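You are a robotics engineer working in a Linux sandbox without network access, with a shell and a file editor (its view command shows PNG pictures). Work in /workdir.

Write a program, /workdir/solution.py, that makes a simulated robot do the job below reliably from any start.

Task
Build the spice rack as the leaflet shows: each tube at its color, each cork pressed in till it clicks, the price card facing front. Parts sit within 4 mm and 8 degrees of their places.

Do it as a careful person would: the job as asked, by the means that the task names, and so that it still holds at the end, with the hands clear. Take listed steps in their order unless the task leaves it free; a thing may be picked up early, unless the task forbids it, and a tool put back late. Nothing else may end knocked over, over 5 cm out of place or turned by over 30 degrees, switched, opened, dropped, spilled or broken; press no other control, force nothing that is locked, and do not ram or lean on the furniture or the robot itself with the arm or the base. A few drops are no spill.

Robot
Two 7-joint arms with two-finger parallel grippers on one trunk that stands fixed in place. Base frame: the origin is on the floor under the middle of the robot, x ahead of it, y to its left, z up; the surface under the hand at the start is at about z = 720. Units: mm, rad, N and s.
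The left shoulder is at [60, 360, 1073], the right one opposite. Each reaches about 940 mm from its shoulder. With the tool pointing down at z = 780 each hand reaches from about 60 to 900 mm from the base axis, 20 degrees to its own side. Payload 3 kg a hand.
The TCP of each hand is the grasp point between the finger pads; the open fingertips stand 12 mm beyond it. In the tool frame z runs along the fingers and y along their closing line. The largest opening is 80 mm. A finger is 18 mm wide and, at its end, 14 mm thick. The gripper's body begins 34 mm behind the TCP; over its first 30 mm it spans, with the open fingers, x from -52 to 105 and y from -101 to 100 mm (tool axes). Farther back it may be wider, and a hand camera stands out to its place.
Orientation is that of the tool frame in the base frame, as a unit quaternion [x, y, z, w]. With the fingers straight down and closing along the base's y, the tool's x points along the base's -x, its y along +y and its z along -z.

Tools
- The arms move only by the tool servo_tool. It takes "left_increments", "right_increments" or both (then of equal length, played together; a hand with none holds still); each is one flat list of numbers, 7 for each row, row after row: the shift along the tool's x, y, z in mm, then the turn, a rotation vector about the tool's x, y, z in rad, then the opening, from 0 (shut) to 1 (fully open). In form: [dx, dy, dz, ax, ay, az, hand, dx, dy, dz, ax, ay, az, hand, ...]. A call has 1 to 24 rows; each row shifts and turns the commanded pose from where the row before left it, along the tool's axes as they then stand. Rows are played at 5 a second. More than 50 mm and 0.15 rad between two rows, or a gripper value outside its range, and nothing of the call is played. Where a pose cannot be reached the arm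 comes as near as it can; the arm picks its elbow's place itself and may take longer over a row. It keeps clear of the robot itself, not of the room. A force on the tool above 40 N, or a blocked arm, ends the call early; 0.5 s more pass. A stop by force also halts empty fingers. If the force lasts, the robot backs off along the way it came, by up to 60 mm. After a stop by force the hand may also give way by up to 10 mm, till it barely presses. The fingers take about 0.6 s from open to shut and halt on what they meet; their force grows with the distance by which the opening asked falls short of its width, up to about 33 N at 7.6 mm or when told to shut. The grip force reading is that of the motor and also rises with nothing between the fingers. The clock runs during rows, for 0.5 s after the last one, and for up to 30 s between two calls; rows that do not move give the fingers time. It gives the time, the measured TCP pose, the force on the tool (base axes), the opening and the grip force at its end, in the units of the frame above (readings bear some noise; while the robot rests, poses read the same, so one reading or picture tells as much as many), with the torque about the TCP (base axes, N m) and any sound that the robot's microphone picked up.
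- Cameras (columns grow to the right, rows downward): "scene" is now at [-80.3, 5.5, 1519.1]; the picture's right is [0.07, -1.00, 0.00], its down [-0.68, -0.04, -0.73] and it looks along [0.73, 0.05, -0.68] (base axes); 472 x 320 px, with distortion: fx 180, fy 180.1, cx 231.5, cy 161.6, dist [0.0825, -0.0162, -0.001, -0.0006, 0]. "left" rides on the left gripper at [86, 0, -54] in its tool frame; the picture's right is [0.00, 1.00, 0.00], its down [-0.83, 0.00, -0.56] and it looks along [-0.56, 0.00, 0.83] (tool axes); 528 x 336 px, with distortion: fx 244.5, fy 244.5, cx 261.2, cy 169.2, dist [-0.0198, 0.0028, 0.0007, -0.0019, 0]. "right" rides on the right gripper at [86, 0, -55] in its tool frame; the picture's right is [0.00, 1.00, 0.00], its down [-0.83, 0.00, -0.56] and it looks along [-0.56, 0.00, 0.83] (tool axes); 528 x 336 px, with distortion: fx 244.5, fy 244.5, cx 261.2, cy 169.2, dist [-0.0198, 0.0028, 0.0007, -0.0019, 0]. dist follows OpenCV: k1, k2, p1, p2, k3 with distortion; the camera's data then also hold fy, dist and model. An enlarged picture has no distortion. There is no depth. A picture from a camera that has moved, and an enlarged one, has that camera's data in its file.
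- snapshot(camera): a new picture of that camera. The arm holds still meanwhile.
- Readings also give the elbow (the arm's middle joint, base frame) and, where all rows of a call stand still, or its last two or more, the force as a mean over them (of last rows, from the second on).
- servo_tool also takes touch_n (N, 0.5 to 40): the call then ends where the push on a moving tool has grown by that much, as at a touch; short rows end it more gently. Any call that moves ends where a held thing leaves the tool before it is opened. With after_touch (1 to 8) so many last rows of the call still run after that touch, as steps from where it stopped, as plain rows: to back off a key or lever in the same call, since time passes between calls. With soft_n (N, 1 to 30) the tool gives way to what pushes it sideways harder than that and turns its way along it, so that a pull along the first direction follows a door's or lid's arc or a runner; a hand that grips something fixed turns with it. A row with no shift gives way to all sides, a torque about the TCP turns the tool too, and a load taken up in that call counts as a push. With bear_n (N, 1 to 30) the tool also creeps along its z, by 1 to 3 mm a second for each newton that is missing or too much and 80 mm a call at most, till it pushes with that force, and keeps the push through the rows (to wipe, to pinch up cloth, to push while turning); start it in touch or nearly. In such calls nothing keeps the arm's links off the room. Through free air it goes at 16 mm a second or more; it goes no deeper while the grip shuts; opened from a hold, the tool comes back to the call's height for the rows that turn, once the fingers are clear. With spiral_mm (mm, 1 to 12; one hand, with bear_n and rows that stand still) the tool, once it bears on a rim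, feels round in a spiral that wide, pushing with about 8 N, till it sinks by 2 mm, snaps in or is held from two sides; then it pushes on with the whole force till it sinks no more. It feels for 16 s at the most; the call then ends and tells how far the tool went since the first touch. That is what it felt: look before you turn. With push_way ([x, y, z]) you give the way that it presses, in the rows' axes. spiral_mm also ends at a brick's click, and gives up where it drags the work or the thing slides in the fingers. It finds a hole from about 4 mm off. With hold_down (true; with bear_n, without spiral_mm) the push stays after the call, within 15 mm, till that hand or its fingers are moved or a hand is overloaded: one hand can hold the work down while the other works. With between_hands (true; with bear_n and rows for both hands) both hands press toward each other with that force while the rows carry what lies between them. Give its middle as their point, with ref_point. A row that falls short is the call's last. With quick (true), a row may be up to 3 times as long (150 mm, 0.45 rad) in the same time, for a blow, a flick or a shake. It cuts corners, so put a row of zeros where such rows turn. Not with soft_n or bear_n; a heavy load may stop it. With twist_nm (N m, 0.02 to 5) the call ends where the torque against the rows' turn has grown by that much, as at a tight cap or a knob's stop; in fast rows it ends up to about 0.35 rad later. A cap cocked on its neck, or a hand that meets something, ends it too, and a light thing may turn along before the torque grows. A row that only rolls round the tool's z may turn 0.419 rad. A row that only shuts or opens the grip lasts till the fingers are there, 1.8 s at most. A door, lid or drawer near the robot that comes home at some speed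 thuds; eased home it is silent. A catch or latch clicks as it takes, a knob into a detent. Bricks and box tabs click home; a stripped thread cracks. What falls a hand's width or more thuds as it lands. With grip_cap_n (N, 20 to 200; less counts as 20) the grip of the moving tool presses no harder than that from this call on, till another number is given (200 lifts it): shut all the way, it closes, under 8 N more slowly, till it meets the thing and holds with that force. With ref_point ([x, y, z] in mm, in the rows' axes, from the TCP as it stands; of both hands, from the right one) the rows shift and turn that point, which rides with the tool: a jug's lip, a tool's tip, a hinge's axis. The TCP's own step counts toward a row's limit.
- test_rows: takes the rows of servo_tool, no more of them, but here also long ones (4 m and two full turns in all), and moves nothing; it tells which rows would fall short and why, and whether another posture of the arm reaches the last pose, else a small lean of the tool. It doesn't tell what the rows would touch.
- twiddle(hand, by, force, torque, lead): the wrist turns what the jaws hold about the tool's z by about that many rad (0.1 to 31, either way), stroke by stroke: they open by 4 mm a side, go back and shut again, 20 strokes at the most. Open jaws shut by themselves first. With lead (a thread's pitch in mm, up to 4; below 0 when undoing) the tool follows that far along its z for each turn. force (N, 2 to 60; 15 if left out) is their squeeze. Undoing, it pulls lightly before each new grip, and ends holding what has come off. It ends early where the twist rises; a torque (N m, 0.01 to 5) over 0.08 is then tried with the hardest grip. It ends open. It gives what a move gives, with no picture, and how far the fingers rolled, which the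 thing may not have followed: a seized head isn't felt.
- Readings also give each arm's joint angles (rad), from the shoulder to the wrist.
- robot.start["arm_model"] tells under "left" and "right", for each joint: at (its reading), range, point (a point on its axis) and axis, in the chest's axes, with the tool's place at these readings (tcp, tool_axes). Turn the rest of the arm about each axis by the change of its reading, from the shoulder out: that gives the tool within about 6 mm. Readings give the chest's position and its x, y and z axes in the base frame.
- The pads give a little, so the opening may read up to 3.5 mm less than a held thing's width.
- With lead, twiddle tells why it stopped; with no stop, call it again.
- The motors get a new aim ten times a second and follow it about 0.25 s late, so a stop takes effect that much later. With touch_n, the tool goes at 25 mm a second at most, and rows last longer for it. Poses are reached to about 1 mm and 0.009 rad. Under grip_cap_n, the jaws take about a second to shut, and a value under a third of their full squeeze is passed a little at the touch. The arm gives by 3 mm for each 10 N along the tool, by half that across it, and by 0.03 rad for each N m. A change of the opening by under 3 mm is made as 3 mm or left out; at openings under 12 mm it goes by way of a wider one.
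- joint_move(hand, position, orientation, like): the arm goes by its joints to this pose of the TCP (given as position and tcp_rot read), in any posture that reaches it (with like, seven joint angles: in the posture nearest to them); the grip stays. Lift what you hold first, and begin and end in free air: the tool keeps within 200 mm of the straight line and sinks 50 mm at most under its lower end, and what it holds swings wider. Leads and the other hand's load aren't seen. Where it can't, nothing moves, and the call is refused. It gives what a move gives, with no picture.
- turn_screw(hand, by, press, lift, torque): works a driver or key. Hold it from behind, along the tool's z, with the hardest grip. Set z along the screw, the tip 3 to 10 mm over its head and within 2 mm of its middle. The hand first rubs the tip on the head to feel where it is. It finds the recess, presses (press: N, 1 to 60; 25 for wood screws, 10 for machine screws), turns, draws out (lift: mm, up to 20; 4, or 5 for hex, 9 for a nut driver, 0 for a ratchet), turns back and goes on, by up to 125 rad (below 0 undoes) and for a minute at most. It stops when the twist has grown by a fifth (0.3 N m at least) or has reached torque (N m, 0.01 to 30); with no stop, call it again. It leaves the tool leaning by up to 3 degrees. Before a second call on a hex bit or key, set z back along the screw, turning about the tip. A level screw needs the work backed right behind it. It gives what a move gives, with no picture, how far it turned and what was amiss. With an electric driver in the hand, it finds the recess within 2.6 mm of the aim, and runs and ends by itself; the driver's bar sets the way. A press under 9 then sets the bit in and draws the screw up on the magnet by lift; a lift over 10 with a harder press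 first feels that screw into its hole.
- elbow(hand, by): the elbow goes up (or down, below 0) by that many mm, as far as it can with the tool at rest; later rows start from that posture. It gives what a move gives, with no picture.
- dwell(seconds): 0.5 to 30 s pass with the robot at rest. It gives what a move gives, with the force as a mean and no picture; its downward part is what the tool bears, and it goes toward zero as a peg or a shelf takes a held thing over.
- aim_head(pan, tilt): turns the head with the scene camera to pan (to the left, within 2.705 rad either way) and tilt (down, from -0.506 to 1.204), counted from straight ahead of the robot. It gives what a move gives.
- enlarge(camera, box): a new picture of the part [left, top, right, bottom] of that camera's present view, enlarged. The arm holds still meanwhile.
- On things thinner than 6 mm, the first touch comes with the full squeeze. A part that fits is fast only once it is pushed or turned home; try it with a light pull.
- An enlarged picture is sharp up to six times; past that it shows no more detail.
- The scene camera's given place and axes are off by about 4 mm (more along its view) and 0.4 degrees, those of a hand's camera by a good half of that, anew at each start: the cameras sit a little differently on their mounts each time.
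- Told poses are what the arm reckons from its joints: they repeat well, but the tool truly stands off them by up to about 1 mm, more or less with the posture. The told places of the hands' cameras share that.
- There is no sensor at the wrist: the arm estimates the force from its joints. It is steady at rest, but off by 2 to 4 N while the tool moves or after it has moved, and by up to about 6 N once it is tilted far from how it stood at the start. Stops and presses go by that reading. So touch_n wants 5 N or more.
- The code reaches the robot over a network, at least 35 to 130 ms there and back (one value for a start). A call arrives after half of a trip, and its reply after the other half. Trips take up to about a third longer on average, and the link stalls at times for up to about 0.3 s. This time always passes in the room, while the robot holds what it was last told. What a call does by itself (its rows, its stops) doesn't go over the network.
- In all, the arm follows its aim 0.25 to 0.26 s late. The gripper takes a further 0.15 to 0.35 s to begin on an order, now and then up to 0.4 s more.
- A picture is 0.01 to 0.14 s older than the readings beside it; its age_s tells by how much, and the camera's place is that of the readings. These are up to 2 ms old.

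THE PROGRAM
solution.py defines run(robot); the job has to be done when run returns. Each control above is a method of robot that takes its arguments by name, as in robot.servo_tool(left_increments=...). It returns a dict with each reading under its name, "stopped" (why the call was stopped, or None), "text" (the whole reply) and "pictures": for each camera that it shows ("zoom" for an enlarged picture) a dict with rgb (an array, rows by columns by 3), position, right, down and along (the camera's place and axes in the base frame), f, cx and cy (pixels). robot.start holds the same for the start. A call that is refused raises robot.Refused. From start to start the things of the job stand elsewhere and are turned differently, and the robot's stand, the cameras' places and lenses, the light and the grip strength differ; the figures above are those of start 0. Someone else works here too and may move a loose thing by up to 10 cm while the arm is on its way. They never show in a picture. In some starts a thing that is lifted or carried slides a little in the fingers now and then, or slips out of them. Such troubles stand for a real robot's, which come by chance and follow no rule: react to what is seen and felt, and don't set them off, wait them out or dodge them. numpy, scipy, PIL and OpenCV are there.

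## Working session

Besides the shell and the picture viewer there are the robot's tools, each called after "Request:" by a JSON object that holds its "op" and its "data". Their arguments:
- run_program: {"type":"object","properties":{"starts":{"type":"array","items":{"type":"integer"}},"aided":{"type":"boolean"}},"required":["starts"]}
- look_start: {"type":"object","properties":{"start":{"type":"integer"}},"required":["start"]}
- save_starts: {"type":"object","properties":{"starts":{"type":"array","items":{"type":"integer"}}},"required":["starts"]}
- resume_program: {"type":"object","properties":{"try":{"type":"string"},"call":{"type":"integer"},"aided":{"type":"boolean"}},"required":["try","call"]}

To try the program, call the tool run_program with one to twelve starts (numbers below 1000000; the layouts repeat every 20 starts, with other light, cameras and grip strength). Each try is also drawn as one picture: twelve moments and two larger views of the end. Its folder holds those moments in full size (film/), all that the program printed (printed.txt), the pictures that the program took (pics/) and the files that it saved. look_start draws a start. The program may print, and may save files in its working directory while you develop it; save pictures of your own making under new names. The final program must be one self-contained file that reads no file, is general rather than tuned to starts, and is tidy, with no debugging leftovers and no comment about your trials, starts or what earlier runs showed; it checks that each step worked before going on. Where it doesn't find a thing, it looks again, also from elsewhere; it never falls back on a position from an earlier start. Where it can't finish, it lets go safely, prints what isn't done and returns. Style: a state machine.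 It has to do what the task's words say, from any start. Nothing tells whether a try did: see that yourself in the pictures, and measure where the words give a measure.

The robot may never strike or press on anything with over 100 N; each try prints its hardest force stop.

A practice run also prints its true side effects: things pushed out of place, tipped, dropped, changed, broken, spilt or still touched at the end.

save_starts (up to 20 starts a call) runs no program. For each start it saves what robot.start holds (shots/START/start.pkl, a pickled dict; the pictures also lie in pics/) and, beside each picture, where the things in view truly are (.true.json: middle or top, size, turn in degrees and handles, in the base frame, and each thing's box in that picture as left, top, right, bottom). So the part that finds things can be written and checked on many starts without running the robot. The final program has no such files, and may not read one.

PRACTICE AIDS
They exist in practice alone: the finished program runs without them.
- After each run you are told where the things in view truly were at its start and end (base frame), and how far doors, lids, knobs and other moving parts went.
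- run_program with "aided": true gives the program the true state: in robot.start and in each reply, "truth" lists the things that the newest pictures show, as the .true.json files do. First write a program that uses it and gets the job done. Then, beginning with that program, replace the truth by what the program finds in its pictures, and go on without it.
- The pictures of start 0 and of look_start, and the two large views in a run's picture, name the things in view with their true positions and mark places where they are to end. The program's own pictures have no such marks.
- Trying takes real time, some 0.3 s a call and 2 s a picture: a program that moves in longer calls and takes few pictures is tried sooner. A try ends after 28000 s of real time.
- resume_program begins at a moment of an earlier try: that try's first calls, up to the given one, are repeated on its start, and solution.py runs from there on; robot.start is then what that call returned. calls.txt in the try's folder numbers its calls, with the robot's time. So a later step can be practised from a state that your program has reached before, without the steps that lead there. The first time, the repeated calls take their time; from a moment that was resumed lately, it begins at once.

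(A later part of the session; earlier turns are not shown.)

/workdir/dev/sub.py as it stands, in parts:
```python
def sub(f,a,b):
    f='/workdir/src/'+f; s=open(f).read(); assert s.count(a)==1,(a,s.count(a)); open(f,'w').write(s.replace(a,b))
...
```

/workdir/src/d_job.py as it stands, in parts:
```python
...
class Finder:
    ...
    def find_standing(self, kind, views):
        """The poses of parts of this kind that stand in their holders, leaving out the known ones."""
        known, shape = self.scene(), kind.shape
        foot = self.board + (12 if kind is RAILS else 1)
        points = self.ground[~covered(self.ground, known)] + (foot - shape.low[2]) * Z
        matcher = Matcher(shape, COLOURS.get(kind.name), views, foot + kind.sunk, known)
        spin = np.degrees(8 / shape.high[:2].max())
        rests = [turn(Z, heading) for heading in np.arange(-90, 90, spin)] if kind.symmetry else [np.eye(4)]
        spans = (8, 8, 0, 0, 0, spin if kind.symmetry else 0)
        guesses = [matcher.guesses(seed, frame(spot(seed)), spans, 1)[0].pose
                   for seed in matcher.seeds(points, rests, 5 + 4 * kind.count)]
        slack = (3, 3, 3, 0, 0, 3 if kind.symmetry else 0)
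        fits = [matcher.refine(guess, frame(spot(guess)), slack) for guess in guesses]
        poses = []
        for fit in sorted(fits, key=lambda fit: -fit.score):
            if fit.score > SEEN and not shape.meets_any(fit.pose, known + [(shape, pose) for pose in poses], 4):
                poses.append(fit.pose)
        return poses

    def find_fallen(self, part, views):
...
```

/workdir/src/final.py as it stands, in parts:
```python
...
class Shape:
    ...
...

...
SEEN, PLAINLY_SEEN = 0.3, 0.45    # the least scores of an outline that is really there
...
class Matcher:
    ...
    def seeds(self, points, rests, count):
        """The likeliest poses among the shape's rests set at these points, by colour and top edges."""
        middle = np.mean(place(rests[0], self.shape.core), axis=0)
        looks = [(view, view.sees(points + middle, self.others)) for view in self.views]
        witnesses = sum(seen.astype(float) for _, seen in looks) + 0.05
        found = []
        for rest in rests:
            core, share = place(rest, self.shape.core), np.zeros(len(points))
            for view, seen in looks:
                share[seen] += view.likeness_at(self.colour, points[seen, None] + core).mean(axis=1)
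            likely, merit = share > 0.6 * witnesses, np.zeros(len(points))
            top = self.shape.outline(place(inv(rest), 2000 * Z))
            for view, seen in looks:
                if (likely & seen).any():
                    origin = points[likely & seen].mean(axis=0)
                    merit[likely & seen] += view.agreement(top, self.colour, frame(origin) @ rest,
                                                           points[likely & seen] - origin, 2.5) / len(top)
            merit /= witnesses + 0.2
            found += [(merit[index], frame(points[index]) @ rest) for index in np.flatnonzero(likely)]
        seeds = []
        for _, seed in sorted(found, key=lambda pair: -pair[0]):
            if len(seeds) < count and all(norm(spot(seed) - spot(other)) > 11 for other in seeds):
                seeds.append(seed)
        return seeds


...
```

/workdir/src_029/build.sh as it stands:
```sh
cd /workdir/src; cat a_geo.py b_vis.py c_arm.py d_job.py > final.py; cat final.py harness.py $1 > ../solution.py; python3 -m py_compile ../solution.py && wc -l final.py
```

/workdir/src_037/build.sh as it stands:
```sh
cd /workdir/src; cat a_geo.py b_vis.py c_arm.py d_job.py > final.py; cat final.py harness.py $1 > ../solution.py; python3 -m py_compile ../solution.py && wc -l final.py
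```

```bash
                for heading, pitch, ahead, above in part.kind.rescues if part.fallen else part.kind.grips:
                    hold = inv(turn(Z, heading) @ frame((ahead, 0, above)) @ attitude(0, pitch))
                    pick = self.facing(part.pose, part, arm, hold, margin, from_rack)
                    if pick is None:
                        continue
                    seat = self.facing(goal.pose, part, arm, hold, margin, goal.in_rack)
                    if seat is not None:
                        return Transfer(part, goal, arm, hold, pick, seat)
        return None

    def facing(self, pose, part, arm, hold, margin, in_rack=False):
        """The same pose, turned within the part's symmetry so that the arm can hold it there, or None."""
        symmetry, away = part.kind.symmetry, arm.bearing_to(spot(pose))
        pointing = bearing((pose @ inv(hold))[:3, 2])
        if symmetry:
            spins = [symmetry * round((away - bearing(pose[:3, 0])) / symmetry)]
        elif lies(pose):
            spins = [0] if arm.wrist_allows(pose @ inv(hold)) else []
        elif in_rack:
            spins = bearing(self.base[:3, 0]) - pointing - arm.sign * np.array(BETWEEN_TUBES)
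        else:
            spins = away - pointing + np.array(sorted(range(-30, 31, 3), key=abs))
        poses = (pose @ turn(Z, spin * np.sign(pose[2, 2])) for spin in spins)
        return next((pose for pose in poses if self.within_reach(arm, pose @ inv(hold), part, margin)), None)

    def within_reach(self, arm, pose, part, margin):
        """Whether the arm gets to the pose with its hand clear of the other things, both by the margin."""
        things = self.scene(part)
        leeway = margin / 2 - 3.5    # the fingers are rounder than their shape, and they feel their way
        return (arm.spare_reach(pose) > 2 * margin
                and HAND_BODY.lowest(pose) > self.board + margin
                and not HAND_BODY.meets_any(pose, things + self.holder_tops(), margin)
                and not part.kind.fingertips.meets_any(pose, things, leeway))

    def clear_height(self, job):
        """How high the part's foot has to be to pass over what stands near its way."""
        carried = job.part.kind.shape
        way = np.linspace(spot(job.pick), spot(job.seat), 20)[:, :2]
        tops = [spot(pose)[2] + carried.low[2] + depth
                for pose, depth in ((job.pick, job.part.sunk), (job.seat, job.goal.depth))]
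        for shape, pose in self.known_parts(job.part):
            near = norm(shape.high[:2]) + norm(carried.high[:2]) + 15
            if norm(way - spot(pose)[:2], axis=1).min() < near:
                tops.append(spot(pose)[2] + shape.high[2])
        return max(tops) + 25


# ---------------------------------------------------------------- the job

LOOK_HEIGHT = 55.0              # of the hand over a part that it looks at
SEATED = 5.5                    # the most that a part stops short of its seat once it has gone in
TOUCH, PRESSES = 7.0, (22, 30)  # N
MOST_MISSES, MOST_ATTEMPTS, MOST_TROUBLES = 3, 8, 12


class State(Enum):
    SURVEY = auto()
    CHOOSE = auto()
    SEARCH = auto()
    LOCATE = auto()
    GRASP = auto()
    CARRY = auto()
    ALIGN = auto()
    INSERT = auto()
    PRESS = auto()
    RELEASE = auto()
    TAMP = auto()
    VERIFY = auto()
    PUT_BACK = auto()
    RECOVER = auto()
    INSPECT = auto()
    FINISH = auto()


class Builder(Planner):
    """The state machine: each state is the method of its name, which gives the next state."""

    def __init__(self, robot):
        super().__init__(robot)
        self.job, self.troubles, self.in_doubt = None, 0, False

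    def run(self):
        state = State.SURVEY
        while state:
            try:
                state = getattr(self, state.name.lower())()
            except Trouble as trouble:
                print(f"{state.name.lower()}: {trouble}")
                self.troubles += 1
                if state is State.FINISH:
                    break
                state = State.RECOVER if self.troubles < MOST_TROUBLES else State.FINISH
        missing = [each.name for each in self.open_places()] if self.places else ["everything"]
        print("not done: " + ", ".join(missing) if missing else "the rack is built")

    def survey(self):
        """Finds the base, trues the cameras on it, reads its colours and finds the parts."""
        for x, y, z in LOOKOUTS[self.troubles % len(LOOKOUTS):]:
            for arm in sorted(self.arms, key=lambda arm: arm.sign * spot(arm.pose)[1]):
                arm.travel(frame((x, arm.sign * y, z)) @ attitude(180, -10), z)
            wide = self.look_with_both()
            self.ground, self.base = self.find_board(wide), None
            if self.ground is not None:
                self.base = self.find_base(wide, TABLE_HEIGHT + np.array([0, 18, 36]), 12)
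            if self.base is not None:
                break
        else:
            return State.FINISH
        fronts = self.look_with_both(spot(self.base), 250)
        for arm in self.arms:
            self.stand_by(arm)
        sides, tops = self.look_with_both(spot(self.base), 210), []
        for arm in self.arms:
            views = self.scan(arm)
            centre_camera(arm.camera, views)
            tops += views
        self.base = calibrate([arm.camera for arm in self.arms], fronts + sides + tops, self.base)
        self.places = self.list_places(self.read_labels(fronts))
        self.parts = [Part(each.name, each.kind) for each in self.places]
        self.take_stock(tops)
        return State.CHOOSE

    def choose(self):
        """Plans a transfer for the first of the leaflet's steps that isn't done."""
        self.job, goals = None, self.open_places()
        if not goals:
            return State.INSPECT
        if self.in_doubt:
            return State.SEARCH
        step = [goal for goal in goals if goal.kind is goals[0].kind and goal.attempts < MOST_ATTEMPTS]
        for goal in step:
            self.job = self.plan(goal)
            if self.job:
                goal.attempts += 1
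                return State.TAMP if self.job.corking and goal.seats(self.job.pick) else State.LOCATE
        if not step:
            return State.FINISH
        self.in_doubt = True
        raise Trouble(f"no {step[0].kind.name} is in sight and within reach")

    def search(self):
        """Looks at the whole board again, each time from elsewhere."""
        self.searches, self.in_doubt = self.searches + 1, False
        for arm in self.arms:
            self.stand_by(arm)
        views = [view for arm in self.arms for view in self.scan(arm)]
        for part in filter(self.astray, self.parts):
            part.pose = None
        self.find_rack(views)
        self.take_stock(views)
        for part in self.parts:
            if part.pose is None:
                self.find_lost(part, views)
        return State.CHOOSE

    def locate(self):
        """Measures the part from close above, since it may have been moved."""
        job, part, kind = self.job, self.job.part, self.job.part.kind
        self.stand_by(self.other(job.arm))
        job.arm.opening = min(kind.width + 2 * kind.room + 6, Arm.FULL_GAP)
        self.travel(job.arm, raised(job.hand_for(job.pick), LOOK_HEIGHT))
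        part.pose = self.measure_fallen(job) if part.fallen else self.measure_standing(job)
        if part.pose is None:
            self.lose(part)
        if part.pose is None or angle_between(part.pose[:3, 2], job.pick[:3, 2]) > 45:
            return State.CHOOSE
        job.pick = part.pose
        for holder in self.holders:
            if holder.seats(part.pose):
                holder.pose = part.pose
        return State.GRASP

    def grasp(self):
        job, arm = self.job, self.job.arm
        target = job.hand_for(job.pick)
        arm.go(raised(target, 30), 20)
        touched = arm.feel(spot(target) - spot(arm.aim), 10, 3)
        if touched and norm(spot(arm.pose) - spot(target)) > 3:
            raise Trouble(f"the fingers met something at the {job.part.kind.name}")
        job.grasped = arm.pose
        arm.grip(0, grip_cap_n=20 if job.part.kind is CARDS else 200)
        self.check_hold()
        job.hold = frame((spot(inv(job.grasped) @ job.pick) - spot(job.hold)) * (1, 0, 1)) @ job.hold
        job.part.pose, arm.clicked = None, False
        return State.CARRY

    def carry(self):
        """Draws the part out of its holder and takes it over its place."""
        job, arm = self.job, self.job.arm
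        arm.go(raised(arm.aim, job.part.sunk + 8), 8)
        height = self.clear_height(job) - job.part.kind.shape.low[2] + spot(inv(job.hold))[2]
        if max(lean_of(job.pick), lean_of(job.seat)) > UPRIGHT:
            height = max(height, self.board + TRAVEL_HEIGHT)
        target = job.hand_for(raised(job.seat, job.goal.depth + 25))
        clear_of_mouth = frame(-15 * job.corking * unit(target[:3, 2] * (1, 1, 0)))
        arm.travel(clear_of_mouth @ target, height)
        return State.ALIGN

    def align(self):
        """Checks with both cameras how the part lies in the fingers, and that its place is still there."""
        job, arm, shape = self.job, self.job.arm, self.job.part.kind.shape
        self.check_hold()
        as_expected = not job.goal.in_rack or self.sees_rack(self.other(arm), [job.load])
        centre, span = spot(job.held_pose) - 12 * job.corking * Z, 2 * shape.radius + 50
        views = [self.look(arm, centre, span - 2 * shape.high[2]),
                 self.look(self.other(arm), centre, min(span + 20 * job.corking, 230))]
        self.measure_hold(job, views)
        if job.corking:
            as_expected &= self.find_mouth(job, views)
        if not as_expected and self.first_doubt(job.goal):
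            return State.PUT_BACK
        feasible = job.misses < MOST_MISSES and self.within_reach(arm, job.hand_for(job.seat), job.part, 0)
        return State.INSERT if feasible or not job.goal.in_rack else State.PUT_BACK

    def insert(self):
        """Lowers the part by touch; where it stops on a rim, feels round for the hole or starts afresh."""
        job, arm, goal = self.job, self.job.arm, self.job.goal
        nudge = place(turn(Z, 140 * (job.misses + 2 * goal.attempts)), 0.6 * job.misses * X)
        above = frame(nudge) @ raised(job.seat, goal.depth + 5)
        arm.settle(job.hand_for(above), place(above, goal.kind.shape.low * Z))
        arm.feel(-Z * (self.short_of_seat() + (4 if goal.in_rack else -1)), TOUCH)
        if self.holding() and self.short_of_seat() > SEATED and not job.corking:
            arm.spiral(4, 8)
        self.check_hold()
        if self.short_of_seat() < SEATED or job.misses >= MOST_MISSES:
            return State.PRESS if job.corking else State.RELEASE
        job.misses += 1
        arm.go(raised(arm.aim, goal.depth + 5 - self.short_of_seat()), 8)
        return State.CARRY

    def press(self):
        self.press_till_click()
        return State.RELEASE

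    def release(self):
        job = self.job
        self.let_go()
        job.part.pose, job.part.sunk = job.seat, job.goal.depth
        return State.TAMP if job.corking and not job.arm.clicked else State.VERIFY

    def tamp(self):
        """Presses a cork that hasn't clicked yet with the shut fingertips."""
        job, arm = self.job, self.job.arm
        self.stand_by(self.other(arm))
        arm.grip(0)
        arm.clicked = False
        self.travel(arm, frame(place(job.seat, 45 * Z), job.hand_for(job.seat)[:3, :3]))
        self.press_till_click()
        arm.go(raised(arm.aim, LOOK_HEIGHT), 15)
        arm.grip(Arm.FULL_GAP / 2)
        if not arm.clicked:
            print("a cork was pressed, but no click was heard")
        return State.VERIFY

    def verify(self):
        """A cork is done at its click; any other part once both cameras see it seated."""
        job, part, goal = self.job, self.job.part, self.job.goal
        if job.corking and job.arm.clicked:
            part.at = goal
            return State.CHOOSE
        span = min(2 * part.kind.shape.radius + 40, 230)
        part.pose = None if part.fallen else self.sight(part, goal, self.look_with_both(spot(job.seat), span))
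        if part.pose is None or (job.corking and self.first_doubt(goal)):
            self.lose(part)
        elif goal.in_rack and goal.seats(part.pose):
            part.at = goal
        return State.CHOOSE

    def put_back(self):
        """Sends the held part to a holder or a bench, so that both hands are free for a fresh look."""
        job, self.in_doubt = self.job, True
        for goal in self.free_holders(job.part.kind, job.grasped) + self.benches(job.part.kind):
            seat = self.facing(goal.pose, job.part, job.arm, job.hold, 0)
            if seat is not None:
                job.pick, job.seat, job.goal, job.misses = job.seat, seat, goal, 0
                return State.CARRY
        return State.FINISH

    def recover(self):
        """Goes on with a part that is still held; else backs off and looks for it again."""
        for arm in self.arms:
            arm.aim = arm.pose
        job = self.job
        if self.holding():
            job.misses += 1
            return State.RELEASE if job.corking and job.arm.clicked else State.CARRY
        if job:
            self.let_go()
            self.lose(job.part)
        return State.CHOOSE if self.parts else State.SURVEY

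    def inspect(self):
        """A last look at the parts that show on the finished rack."""
        for arm in self.arms:
            self.stand_by(arm)
        if all([self.sees_rack(arm) for arm in self.arms]):
            views = [self.look(arm, place(self.base, (0, 70 * arm.sign, 60)), 200) for arm in self.arms]
            for part in self.parts:
                if part.kind in (CORKS, CARDS) and self.sight(part, part.at, views) is None:
                    self.lose(part)
        return State.CHOOSE if self.open_places() else State.FINISH

    def finish(self):
        """Sets down what is still held, if it can where it was taken from, and takes the hands clear."""
        if self.holding():
            arm = self.job.arm
            with suppress(Trouble):
                arm.travel(raised(self.job.grasped, self.job.part.sunk + 25), self.board + 230)
            arm.feel(-Z * (spot(arm.aim)[2] - self.board), TOUCH)
            self.let_go()
        if self.base is not None:
            for arm in self.arms:
                self.stand_by(arm)
        return None

    # ---- what the states share

    def holding(self):
        job = self.job
        return job is not None and job.arm.opening == 0 and abs(job.arm.gap - job.part.kind.width) < 4

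    def check_hold(self):
        if not self.holding():
            raise Trouble(f"the {self.job.part.kind.name} is not in the fingers")

    def first_doubt(self, goal):
        """Asks for a fresh look at everything, once for each place; tells whether this was that once."""
        first, goal.rechecked = not goal.rechecked, True
        self.in_doubt |= first
        return first

    def lose(self, part):
        part.pose = part.at = None
        self.in_doubt = True

    def short_of_seat(self):
        return spot(self.job.held_pose)[2] - spot(self.job.seat)[2]

    def press_till_click(self):
        for force in PRESSES:
            if not self.job.arm.clicked:
                self.job.arm.feel(-40 * Z, force, 2)

    def let_go(self):
        arm, kind = self.job.arm, self.job.part.kind
        arm.grip(kind.width + 2 * kind.room)
        arm.go(raised(arm.aim, LOOK_HEIGHT), 15)


def run(robot):
    Builder(robot).run()
EOF
cat > /tmp/tidy2.py <<'EOF'
exec(open('/workdir/dev/sub.py').read())
sub('a_geo.py','''    def contains(self, points, margin=0.0):
        return np.any([solid''','''    def meets_any(self, pose, things, margin):
        """Whether, at this pose, it comes within the margin of one of the things: shapes with their poses."""
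        return any(self.meets(shape, inv(pose) @ other, margin) for shape, other in things)

    def contains(self, points, margin=0.0):
        return np.any([solid''')
sub('a_geo.py','''"""Which of the points lie in, over or under one of the things, given as shapes with their poses."""''','''"""Which of the points lie in, over or under one of the things."""''')
EOF
python3 /tmp/tidy2.py; sh src/build.sh; awk 'length>110{print FILENAME":"FNR": "$0}' src/final.py;  timeout 280 python3 dev/t6.py > /tmp/plan_new2.txt 2>&1; diff <(sed 's/ [0-9.]*s$//' /tmp/plan_new.txt) <(sed 's/ [0-9.]*s$//' /tmp/plan_new2.txt) && echo same
```

```text
1580 final.py
src/final.py:776:     grips: tuple           # heading against the part, pitch, and the grasp point ahead of and above its middle
src/final.py:1005:             if fit.score > SEEN and not shape.meets_any(fit.pose, known + [(shape, pose) for pose in poses], 4):
src/final.py:1198:         spares = [part for part in self.parts if part.name == goal.name and part.pose is not None and not part.at]
same
```

```bash
cd /workdir; cat > /tmp/tidy3.py <<'EOF'
exec(open('/workdir/dev/sub.py').read())
D='d_job.py'
sub(D,'# heading against the part, pitch, and the grasp point ahead of and above its middle','# each a heading, a pitch, and the grasp point ahead of and above its middle')
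sub(D,'''        poses = []
        for fit in sorted(fits, key=lambda fit: -fit.score):
            if fit.score > SEEN and not shape.meets_any(fit.pose, known + [(shape, pose) for pose in poses], 4):
                poses.append(fit.pose)
        return poses
''','''        found = []
        for fit in sorted(fits, key=lambda fit: -fit.score):
            if fit.score > SEEN and not shape.meets_any(fit.pose, known + found, 4):
                found.append((shape, fit.pose))
        return [pose for _, pose in found]
''')
sub(D,'''        spares = [part for part in self.parts if part.name == goal.name and part.pose is not None and not part.at]
''','''        spares = [part for part in self.parts
                  if part.name == goal.name and part.pose is not None and not part.at]
''')
EOF
python3 /tmp/tidy3.py; sh src/build.sh; awk 'length>110{print FILENAME":"FNR": "$0}' src/final.py
```

```text
1581 final.py
```

Request:
{"op": "run_program", "data": {"starts": [100,101,102,103,104,105], "aided": false}}

```text
start 100: the program ran to its end; ended at 851 s after 520 calls; force stops 0; side effects: none; picture: runs/037_start100/film.png
truly, at the start (base frame, mm): dark rack end middle [672.0, 305.0, 767.0], turned -90.0 degrees; dark rack end middle [672.0, 375.0, 767.0], turned -90.0 degrees; holed rack rail middle [677.0, 70.0, 745.0], turned -90.0 degrees; yellow turmeric tube middle [857.0, 393.0, 779.0], turned -90.0 degrees; red paprika tube middle [767.0, 341.0, 779.0], turned -90.0 degrees; green matcha tube middle [857.0, 289.0, 779.0], turned -90.0 degrees; cream garlic tube middle [767.0, 445.0, 779.0], turned -90.0 degrees; brown cacao tube middle [767.0, 289.0, 779.0], turned -90.0 degrees; pink rock salt tube middle [857.0,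 341.0, 779.0], turned -90.0 degrees; black nigella tube middle [767.0, 393.0, 779.0], turned -90.0 degrees; purple beet tube middle [857.0, 445.0, 779.0], turned -90.0 degrees; spice price card middle [667.0, -175.0, 754.0], turned -90.0 degrees; cork stopper middle [747.0, -155.0, 744.0], turned 90.0 degrees; cork stopper middle [747.0, -207.0, 744.0], turned 90.0 degrees; cork stopper middle [747.0, -259.0, 744.0], turned 90.0 degrees; cork stopper middle [747.0, -311.0, 744.0], turned 90.0 degrees
truly, at the end (base frame, mm): dark rack end middle [825.0, -82.0, 772.0], turned -90.0 degrees; dark rack end middle [824.0, 223.0, 772.0], turned -90.0 degrees; holed rack rail middle [825.0, 71.0, 801.0], turned -90.0 degrees; yellow turmeric tube middle [823.0, 190.0, 785.0], turned -146.0 degrees; red paprika tube middle [825.0, 156.0, 785.0], turned -143.0 degrees; green matcha tube middle [824.0, 122.0, 785.0], turned -137.0 degrees; cream garlic tube middle [825.0, 87.0, 785.0], turned -152.0 degrees; brown cacao tube middle [824.0, 53.0, 785.0], turned -140.0 degrees; pink rock salt tube middle [824.0, 19.0, 785.0], turned -145.0 degrees; black nigella tube middle [824.0, -15.0, 785.0], turned -151.0 degrees; purple beet tube middle [824.0, -49.0, 785.0], turned -151.0 degrees; spice price card middle [781.0, 70.0, 760.0], turned -90.0 degrees; cork stopper middle [823.0, 190.0, 837.0], turned 67.0 degrees; cork stopper middle [824.0, 122.0, 837.0], turned 78.0 degrees; cork stopper middle [824.0, 53.0, 837.0], turned 135.0 degrees; cork stopper middle [824.0, -15.0, 837.0], turned 138.0 degrees
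the rack is built

start 101: the program ran to its end; ended at 963 s after 543 calls; force stops 0; side effects: none; picture: runs/037_start101/film.png
truly, at the start (base frame, mm): dark rack end middle [672.0, 305.0, 767.0], turned -90.0 degrees; dark rack end middle [672.0, 375.0, 767.0], turned -90.0 degrees; holed rack rail middle [677.0, 70.0, 745.0], turned -90.0 degrees; yellow turmeric tube middle [857.0, 393.0, 779.0], turned -90.0 degrees; red paprika tube middle [767.0, 341.0, 779.0], turned -90.0 degrees; green matcha tube middle [857.0, 289.0, 779.0], turned -90.0 degrees; cream garlic tube middle [767.0, 445.0, 779.0], turned -90.0 degrees; brown cacao tube middle [767.0, 289.0, 779.0], turned -90.0 degrees; pink rock salt tube middle [857.0, 341.0, 779.0], turned -90.0 degrees; black nigella tube middle [767.0, 393.0, 779.0], turned -90.0 degrees; purple beet tube middle [857.0, 445.0, 779.0], turned -90.0 degrees; spice price card middle [667.0, -175.0, 754.0], turned -90.0 degrees; cork stopper middle [747.0, -155.0, 744.0], turned 90.0 degrees; cork stopper middle [747.0, -207.0, 744.0], turned 90.0 degrees; cork stopper middle [747.0, -259.0, 744.0], turned 90.0 degrees; cork stopper middle [747.0, -311.0, 744.0], turned 90.0 degrees
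truly, at the end (base frame, mm): dark rack end middle [824.0, -81.0, 772.0], turned -90.0 degrees; dark rack end middle [824.0, 223.0, 772.0], turned -90.0 degrees; holed rack rail middle [824.0, 71.0, 801.0], turned -90.0 degrees; yellow turmeric tube middle [823.0, 191.0, 785.0], turned -149.0 degrees; red paprika tube middle [825.0, 157.0, 785.0], turned -142.0 degrees; green matcha tube middle [824.0, 123.0, 785.0], turned -137.0 degrees; cream garlic tube middle [824.0, 88.0, 785.0], turned -156.0 degrees; brown cacao tube middle [825.0, 54.0, 785.0], turned -139.0 degrees; pink rock salt tube middle [824.0, 19.0, 785.0], turned -144.0 degrees; black nigella tube middle [823.0, -15.0, 785.0], turned -146.0 degrees; purple beet tube middle [823.0, -48.0, 785.0], turned -160.0 degrees; spice price card middle [781.0, 72.0, 760.0], turned -90.0 degrees; cork stopper middle [823.0, 191.0, 837.0], turned 65.0 degrees; cork stopper middle [824.0, 123.0, 837.0], turned 79.0 degrees; cork stopper middle [825.0, 54.0, 837.0], turned 134.0 degrees; cork stopper middle [823.0, -15.0, 837.0], turned 134.0 degrees
carry: stopped in row 5 (right hand): the held thing left the tool; the commanded pose is now the measured one
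the rack is built

start 102: the program ran to its end; ended at 990 s after 578 calls; force stops 0; side effects: none; picture: runs/037_start102/film.png
truly, at the start (base frame, mm): dark rack end middle [672.0, 305.0, 767.0], turned -90.0 degrees; dark rack end middle [672.0, 375.0, 767.0], turned -90.0 degrees; holed rack rail middle [677.0, 70.0, 745.0], turned -90.0 degrees; yellow turmeric tube middle [857.0, 393.0, 779.0], turned -90.0 degrees; red paprika tube middle [767.0, 341.0, 779.0], turned -90.0 degrees; green matcha tube middle [857.0, 289.0, 779.0], turned -90.0 degrees; cream garlic tube middle [767.0, 445.0, 779.0], turned -90.0 degrees; brown cacao tube middle [767.0, 289.0, 779.0], turned -90.0 degrees; pink rock salt tube middle [857.0, 341.0, 779.0], turned -90.0 degrees; black nigella tube middle [767.0, 393.0, 779.0], turned -90.0 degrees; purple beet tube middle [857.0, 445.0, 779.0], turned -90.0 degrees; spice price card middle [667.0, -175.0, 754.0], turned -90.0 degrees; cork stopper middle [747.0, -155.0, 744.0], turned 90.0 degrees; cork stopper middle [747.0, -207.0, 744.0], turned 90.0 degrees; cork stopper middle [747.0, -259.0, 744.0], turned 90.0 degrees; cork stopper middle [747.0, -311.0, 744.0], turned 90.0 degrees
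truly, at the end (base frame, mm): dark rack end middle [825.0, -81.0, 772.0], turned -90.0 degrees; dark rack end middle [824.0, 223.0, 772.0], turned -90.0 degrees; holed rack rail middle [825.0, 71.0, 801.0], turned -90.0 degrees; yellow turmeric tube middle [823.0, 190.0, 785.0], turned -146.0 degrees; red paprika tube middle [823.0, 156.0, 785.0], turned -143.0 degrees; green matcha tube middle [824.0, 122.0, 785.0], turned -136.0 degrees; cream garlic tube middle [824.0, 87.0, 785.0], turned -152.0 degrees; brown cacao tube middle [825.0, 53.0, 785.0], turned -140.0 degrees; pink rock salt tube middle [825.0, 19.0, 785.0], turned -145.0 degrees; black nigella tube middle [824.0, -15.0, 785.0], turned -148.0 degrees; purple beet tube middle [824.0, -49.0, 785.0], turned -155.0 degrees; spice price card middle [783.0, 70.0, 760.0], turned -90.0 degrees; cork stopper middle [823.0, 190.0, 837.0], turned 65.0 degrees; cork stopper middle [824.0, 87.0, 837.0], turned 127.0 degrees; cork stopper middle [825.0, 53.0, 837.0], turned 136.0 degrees; cork stopper middle [824.0, -49.0, 837.0], turned 138.0 degrees
carry: stopped in row 4 (left hand): the held thing left the tool; the commanded pose is now the measured one
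carry: stopped in row 5 (left hand): the held thing left the tool; the commanded pose is now the measured one
the rack is built

start 103: the program ran to its end; ended at 895 s after 527 calls; force stops 0; side effects: none; picture: runs/037_start103/film.png
truly, at the start (base frame, mm): dark rack end middle [672.0, 305.0, 767.0], turned -90.0 degrees; dark rack end middle [672.0, 375.0, 767.0], turned -90.0 degrees; holed rack rail middle [677.0, 70.0, 745.0], turned -90.0 degrees; yellow turmeric tube middle [857.0, 393.0, 779.0], turned -90.0 degrees; red paprika tube middle [767.0, 341.0, 779.0], turned -90.0 degrees; green matcha tube middle [857.0, 289.0, 779.0], turned -90.0 degrees; cream garlic tube middle [767.0, 445.0, 779.0], turned -90.0 degrees; brown cacao tube middle [767.0, 289.0, 779.0], turned -90.0 degrees; pink rock salt tube middle [857.0, 341.0, 779.0], turned -90.0 degrees; black nigella tube middle [767.0, 393.0, 779.0], turned -90.0 degrees; purple beet tube middle [857.0, 445.0, 779.0], turned -90.0 degrees; spice price card middle [667.0, -175.0, 754.0], turned -90.0 degrees; cork stopper middle [747.0, -155.0, 744.0], turned 90.0 degrees; cork stopper middle [747.0, -207.0, 744.0], turned 90.0 degrees; cork stopper middle [747.0, -259.0, 744.0], turned 90.0 degrees; cork stopper middle [747.0, -311.0, 744.0], turned 90.0 degrees
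truly, at the end (base frame, mm): dark rack end middle [823.0, -83.0, 772.0], turned -90.0 degrees; dark rack end middle [825.0, 222.0, 772.0], turned -90.0 degrees; holed rack rail middle [824.0, 69.0, 801.0], turned -90.0 degrees; yellow turmeric tube middle [824.0, 189.0, 785.0], turned -147.0 degrees; red paprika tube middle [824.0, 155.0, 785.0], turned -144.0 degrees; green matcha tube middle [824.0, 121.0, 785.0], turned -140.0 degrees; cream garlic tube middle [824.0, 86.0, 785.0], turned -151.0 degrees; brown cacao tube middle [824.0, 52.0, 785.0], turned -134.0 degrees; pink rock salt tube middle [824.0, 17.0, 785.0], turned -143.0 degrees; black nigella tube middle [823.0, -16.0, 785.0], turned -148.0 degrees; purple beet tube middle [823.0, -50.0, 785.0], turned -152.0 degrees; spice price card middle [782.0, 69.0, 760.0], turned -90.0 degrees; cork stopper middle [824.0, 189.0, 837.0], turned 66.0 degrees; cork stopper middle [824.0, 86.0, 837.0], turned 125.0 degrees; cork stopper middle [824.0, 52.0, 837.0], turned 135.0 degrees; cork stopper middle [823.0, -50.0, 837.0], turned 137.0 degrees
the rack is built

start 104: the program ran to its end; ended at 843 s after 517 calls; force stops 0; side effects: none; picture: runs/037_start104/film.png
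truly, at the start (base frame, mm): dark rack end middle [672.0, 305.0, 767.0], turned -90.0 degrees; dark rack end middle [672.0, 375.0, 767.0], turned -90.0 degrees; holed rack rail middle [677.0, 70.0, 745.0], turned -90.0 degrees; yellow turmeric tube middle [857.0, 393.0, 779.0], turned -90.0 degrees; red paprika tube middle [767.0, 341.0, 779.0], turned -90.0 degrees; green matcha tube middle [857.0, 289.0, 779.0], turned -90.0 degrees; cream garlic tube middle [767.0, 445.0, 779.0], turned -90.0 degrees; brown cacao tube middle [767.0, 289.0, 779.0], turned -90.0 degrees; pink rock salt tube middle [857.0, 341.0, 779.0], turned -90.0 degrees; black nigella tube middle [767.0, 393.0, 779.0], turned -90.0 degrees; purple beet tube middle [857.0, 445.0, 779.0], turned -90.0 degrees; spice price card middle [667.0, -175.0, 754.0], turned -90.0 degrees; cork stopper middle [747.0, -155.0, 744.0], turned 90.0 degrees; cork stopper middle [747.0, -207.0, 744.0], turned 90.0 degrees; cork stopper middle [747.0, -259.0, 744.0], turned 90.0 degrees; cork stopper middle [747.0, -311.0, 744.0], turned 90.0 degrees
truly, at the end (base frame, mm): dark rack end middle [824.0, -82.0, 772.0], turned -90.0 degrees; dark rack end middle [825.0, 222.0, 772.0], turned -90.0 degrees; holed rack rail middle [825.0, 70.0, 801.0], turned -90.0 degrees; yellow turmeric tube middle [823.0, 190.0, 785.0], turned -146.0 degrees; red paprika tube middle [824.0, 156.0, 785.0], turned -144.0 degrees; green matcha tube middle [825.0, 122.0, 785.0], turned -137.0 degrees; cream garlic tube middle [825.0, 88.0, 785.0], turned -153.0 degrees; brown cacao tube middle [825.0, 53.0, 785.0], turned -137.0 degrees; pink rock salt tube middle [823.0, 18.0, 785.0], turned -146.0 degrees; black nigella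 tube middle [825.0, -15.0, 785.0], turned -148.0 degrees; purple beet tube middle [825.0, -50.0, 785.0], turned -151.0 degrees; spice price card middle [781.0, 70.0, 760.0], turned -90.0 degrees; cork stopper middle [823.0, 190.0, 837.0], turned 65.0 degrees; cork stopper middle [825.0, 88.0, 837.0], turned 126.0 degrees; cork stopper middle [825.0, 53.0, 837.0], turned 136.0 degrees; cork stopper middle [825.0, -15.0, 837.0], turned 140.0 degrees
the rack is built

start 105: the program ran to its end; ended at 852 s after 520 calls; force stops 0; side effects: none; picture: runs/037_start105/film.png
truly, at the start (base frame, mm): dark rack end middle [672.0, 305.0, 767.0], turned -90.0 degrees; dark rack end middle [672.0, 375.0, 767.0], turned -90.0 degrees; holed rack rail middle [677.0, 70.0, 745.0], turned -90.0 degrees; yellow turmeric tube middle [857.0, 393.0, 779.0], turned -90.0 degrees; red paprika tube middle [767.0, 341.0, 779.0], turned -90.0 degrees; green matcha tube middle [857.0, 289.0, 779.0], turned -90.0 degrees; cream garlic tube middle [767.0, 445.0, 779.0], turned -90.0 degrees; brown cacao tube middle [767.0, 289.0, 779.0], turned -90.0 degrees; pink rock salt tube middle [857.0, 341.0, 779.0], turned -90.0 degrees; black nigella tube middle [767.0, 393.0, 779.0], turned -90.0 degrees; purple beet tube middle [857.0, 445.0, 779.0], turned -90.0 degrees; spice price card middle [667.0, -175.0, 754.0], turned -90.0 degrees; cork stopper middle [747.0, -155.0, 744.0], turned 90.0 degrees; cork stopper middle [747.0, -207.0, 744.0], turned 90.0 degrees; cork stopper middle [747.0, -259.0, 744.0], turned 90.0 degrees; cork stopper middle [747.0, -311.0, 744.0], turned 90.0 degrees
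truly, at the end (base frame, mm): dark rack end middle [825.0, -82.0, 772.0], turned -90.0 degrees; dark rack end middle [825.0, 223.0, 772.0], turned -90.0 degrees; holed rack rail middle [825.0, 71.0, 801.0], turned -90.0 degrees; yellow turmeric tube middle [824.0, 190.0, 785.0], turned -146.0 degrees; red paprika tube middle [824.0, 156.0, 785.0], turned -142.0 degrees; green matcha tube middle [824.0, 122.0, 785.0], turned -138.0 degrees; cream garlic tube middle [825.0, 87.0, 785.0], turned -150.0 degrees; brown cacao tube middle [824.0, 53.0, 785.0], turned -140.0 degrees; pink rock salt tube middle [824.0, 19.0, 785.0], turned -145.0 degrees; black nigella tube middle [825.0, -15.0, 785.0], turned -152.0 degrees; purple beet tube middle [824.0, -49.0, 785.0], turned -153.0 degrees; spice price card middle [783.0, 71.0, 760.0], turned -90.0 degrees; cork stopper middle [824.0, 190.0, 837.0], turned 66.0 degrees; cork stopper middle [825.0, 87.0, 837.0], turned 125.0 degrees; cork stopper middle [825.0, 53.0, 837.0], turned 136.0 degrees; cork stopper middle [825.0, -15.0, 837.0], turned 138.0 degrees
the rack is built
```

```bash
cd /workdir; python3 dev/sm.py 037 2>/dev/null | cut -c1-330
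```

```text
037_start100
cardr y70 #490: #500 UNWIND right [-0.003, -0.199, 0.065 h(-14,18,45) in0.5 end 850.1 calls 520
037_start101
corkr y-14 #444: TROUBLE carry stopped in row 5 (right hand): the held thing left the tool; the commanded pose is now the measu RACK0.4 search -> CHOOSE call 474 
cardr y71 #513: #523 UNWIND right [0.253, -0.202, -0.185 h(-9,14,45) spiral[-4.0,0.8,-1.8] in-1.6 end 962.1 calls 543
037_start102
raill y70 #69: TROUBLE carry stopped in row 4 (left hand): the held thing left the tool; the commanded pose is now the measur RACK0.3 search -> CHOOSE call 101 
corkl y156 #351: TROUBLE carry stopped in row 5 (left hand): the held thing left the tool; the commanded pose is now the measur RACK0.2 search -> CHOOSE call 387 
cardr y71 #550: #560 UNWIND right [-0.079, -0.202, 0.141 h(-11,16,42) in0.2 end 989.3 calls 578
037_start103
endl y-82 #29: h(-3,19,40) spiral[-0.6,-1.0,0.2] in0.8 
corkr y-153 #341: h(-8,15,30) spiral[-3.3,-2.6,-10.1] in-0.4 
cardr y71 #495: #505 UNWIND right [-0.005, -0.195, 0.068 h(-9,13,45) spiral[-1.7,-2.7,-11.9] in0.9 end 893.8 calls 527
037_start104
cardr y70 #489: #499 UNWIND right [0.264, -0.204, -0.195 h(-9,12,45) in0.1 end 842.1 calls 517
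037_start105
cardr y71 #492: #502 UNWIND right [0.438, -0.213, -0.363 h(-10,13,45) in0.2 end 851.0 calls 520
```

View /workdir/runs/037_start102/film.png

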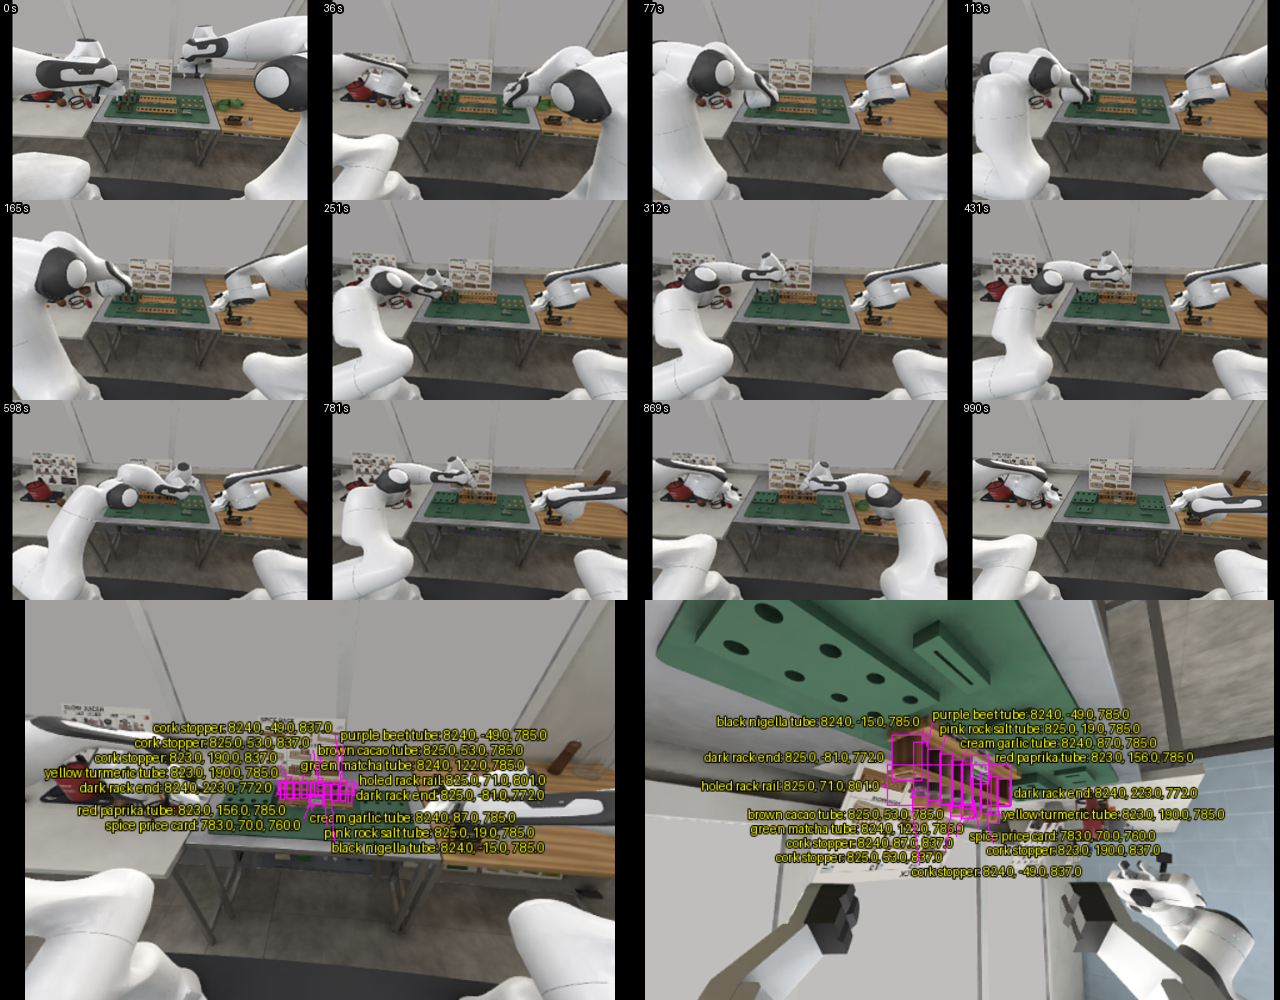

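```bash
cd /workdir; ls runs/037_start100 runs/037_start100/pics | tail -12; cat > dev/endpics.py <<'EOF'
import sys,glob,cv2,numpy as np
rows=[]
for d in sorted(sum((glob.glob(f'/workdir/runs/{r}*') for r in sys.argv[1:]),[])):
    f=sorted(glob.glob(d+'/pics/*.png'))[-2:]
    ims=[cv2.resize(cv2.imread(x),(480,305),interpolation=cv2.INTER_AREA) for x in f]
    ims=[cv2.rotate(i,cv2.ROTATE_180) for i in ims]
    r=np.hstack(ims); cv2.putText(r,d.split('/')[-1],(5,18),0,0.6,(0,0,255),2); rows.append(r)
if len(rows)%2: rows.append(0*rows[0])
cv2.imwrite('/tmp/m.png',np.vstack([np.hstack(rows[i:i+2]) for i in range(0,len(rows),2)]))
EOF
python3 dev/endpics.py 037
```

```text
563_zoom.json
563_zoom.png
564_zoom.json
564_zoom.png
568_zoom.json
568_zoom.png
569_zoom.json
569_zoom.png
570_zoom.json
570_zoom.png
571_zoom.json
571_zoom.png
```

View /tmp/m.png

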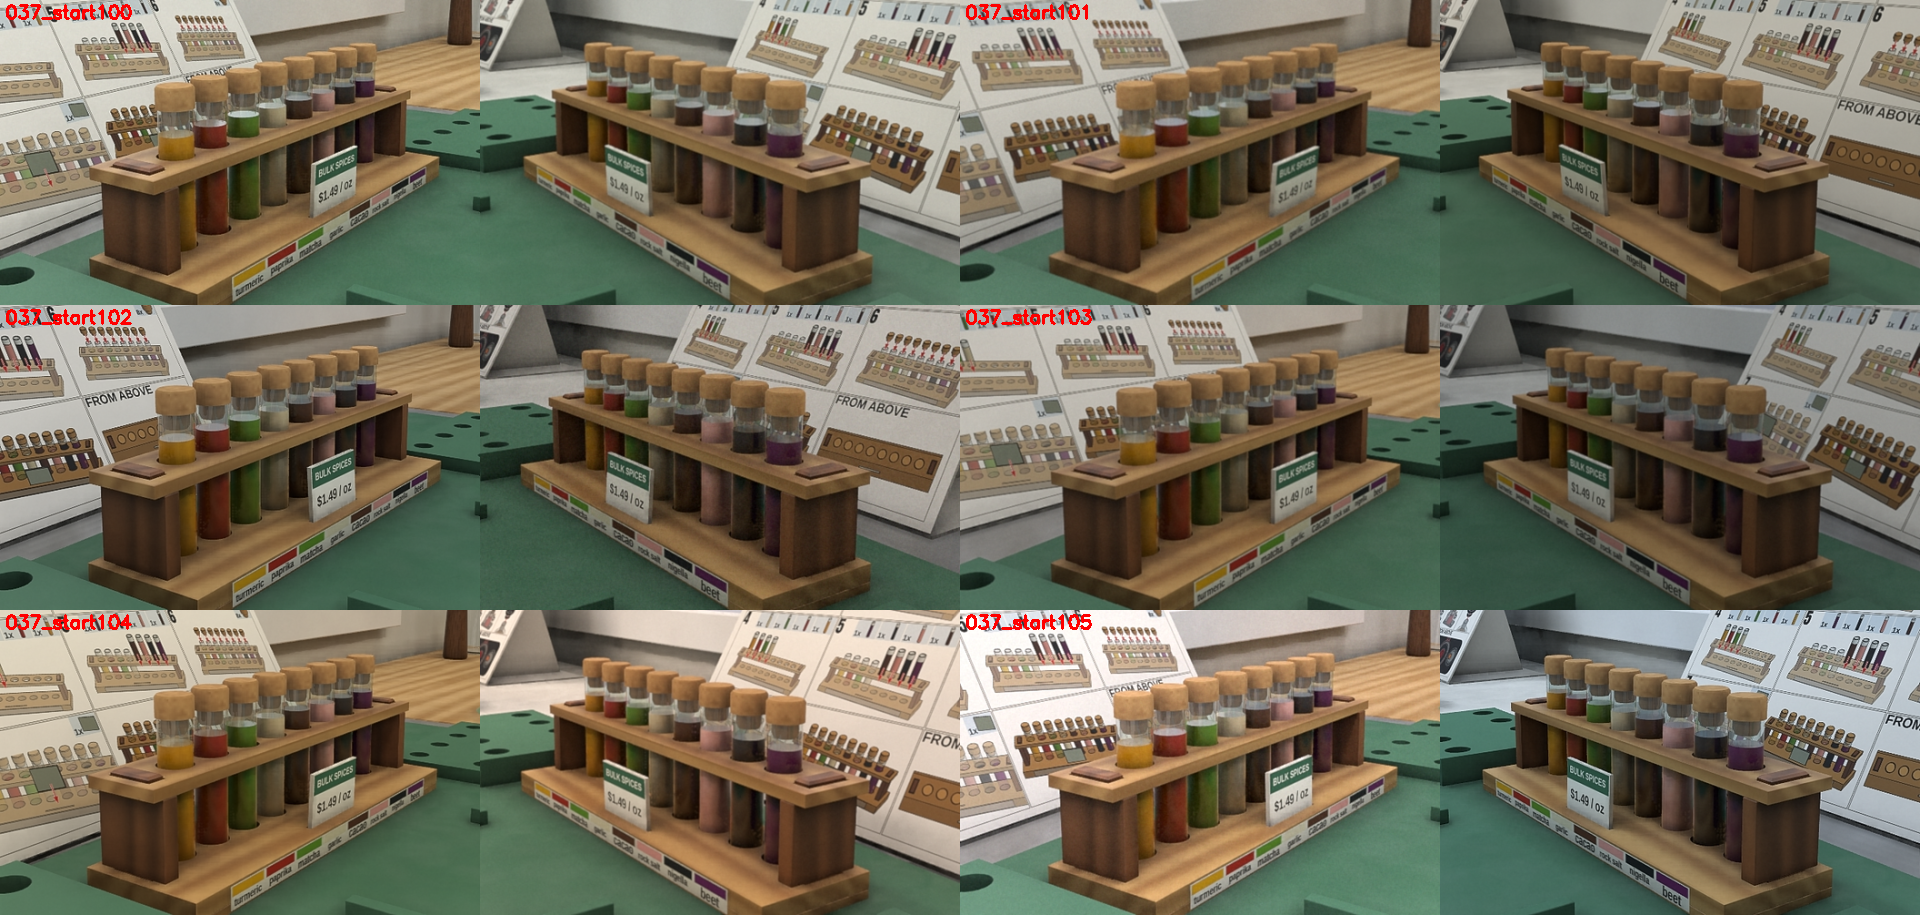

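```bash
cd /workdir; for d in runs/0[123]*; do [ -f $d/log.txt ] || continue; grep -q INJECT $d/log.txt && continue; awk -v d=$(basename $d) '/^==/{p=$2" "$3} /left the tool/ && /^    #/{print d, p, $2, $5,$6,$7, (/thud/?"THUD":"")}' $d/log.txt; done | head -50; echo; grep -A12 "== card" runs/037_start101/log.txt | cut -c1-260
```

```text
023_start14 cork right t681 [745.1, -258.7, 899.3] 
024_start17 green left t393 [853.9, 289.8, 854.4] 
024_start23 brown left t457 [763.5, 289.4, 853.5] 
025_start1 yellow left t147 [854.4, 392.9, 888.4] 
037_start101 cork right t761 [745.5, -310.7, 901.0] 
037_start102 rail left t149 [677.0, 70.2, 841.8] 
037_start102 cork left t607 [746.1, -154.5, 778.4] 

== card right -> [782.1  70.9 760.1] from [ 667.3 -174.4  755.2] grip 45 call 513 t897
  fit143 CARD v[132] s=0.87/1.00 at [ 667.1 -174.6  755.3] d [-0.2 -0.2  0.1] [0.  0.  0.2]  0.2s
    #519 t908 r {'touch_n': 10} [663.8, -174.7, 770.5] F[0.5, 0.4, 1.8] gap 79.9 []
    #520 t910 r {'grip_cap_n': 20} [663.8, -174.6, 770.5] F[0.4, 0.5, 1.7] gap 59.6 []
    #523 UNWIND right [0.253, -0.202, -0.185, 2.424, -0.045, 0.918, 0.099] None
  fit144 BASE v[133] s=0.63/1.00 at [812.1  71.  738. ] d [0. 0. 0.] [ 0.  0. -0.]  0.3s
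  fit145 CARD v[134, 135] s=0.90/0.89 at [782.7  71.1 796.5] d [-0.5  0.2  0.4] [-0. -0.  0.]  0.4s
  fit146 CARD v[134, 135] s=0.90/0.89 at [782.7  71.1 796.4] d [-0.6  0.2  0.5] [-0.   0.2  0. ]  0.3s
  hold [-8.9  0.2 13.6] pitch 45.0 -> INSERT
    #530 t931 r {'touch_n': 12} [778.9, 71.2, 793.5] F[0.4, 0.7, 0.1] gap 59.6 []
    #531 t932 r {'touch_n': 7.0} [779.1, 71.2, 787.5] F[0.6, -0.2, -1.6] gap 59.6 ["stopped in row 4 (right hand): the force on the tool changed by as much as was asked; the commanded pose now lies on the row's line, as far along as the tool got"]
    #532 t950 r {'spiral_mm': 4, 'bear_n': 8} [775.0, 72.1, 774.4] F[2.1, 3.4, 5.2] gap 59.8 ['the right tool went since the first touch: [-4.0, 0.8, -1.8]']
  insert -> RELEASE short -1.6 clicked False 
```

```bash
cd /workdir; ls runs | head -8; ls runs/001*/pics runs/002*/pics | head -60; ls pics | head
```

```text
002_start0
003_start0
004_start0
005_start0
006_start0
007_start0
008_start0
008_start1
runs/002_start0/pics:
000_left.json
000_left.png
000_right.json
000_right.png
000_scene.json
000_scene.png
001_zoom.json
001_zoom.png
002_zoom.json
002_zoom.png
003_zoom.json
003_zoom.png
004_zoom.json
004_zoom.png
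005_zoom.json
005_zoom.png
all_left.png
all_right.png
all_scene.png
m.png
m2.pngls: cannot access 'runs/001*/pics': No such file or directory
```

```bash
cd /workdir; python3 - <<'EOF'
import glob,cv2,numpy as np
f=sorted(glob.glob('runs/00[2345]_start0/pics/*zoom.png')); print(len(f))
ims=[]
for x in f[:24]:
    i=cv2.resize(cv2.imread(x),(320,210),interpolation=cv2.INTER_AREA); cv2.putText(i,x[5:8]+x[-12:-9],(3,15),0,.5,(0,0,255),1); ims.append(i)
while len(ims)%6: ims.append(0*ims[0])
cv2.imwrite('/tmp/m.png',np.vstack([np.hstack(ims[i:i+6]) for i in range(0,len(ims),6)]))
EOF
```

```text
44
```

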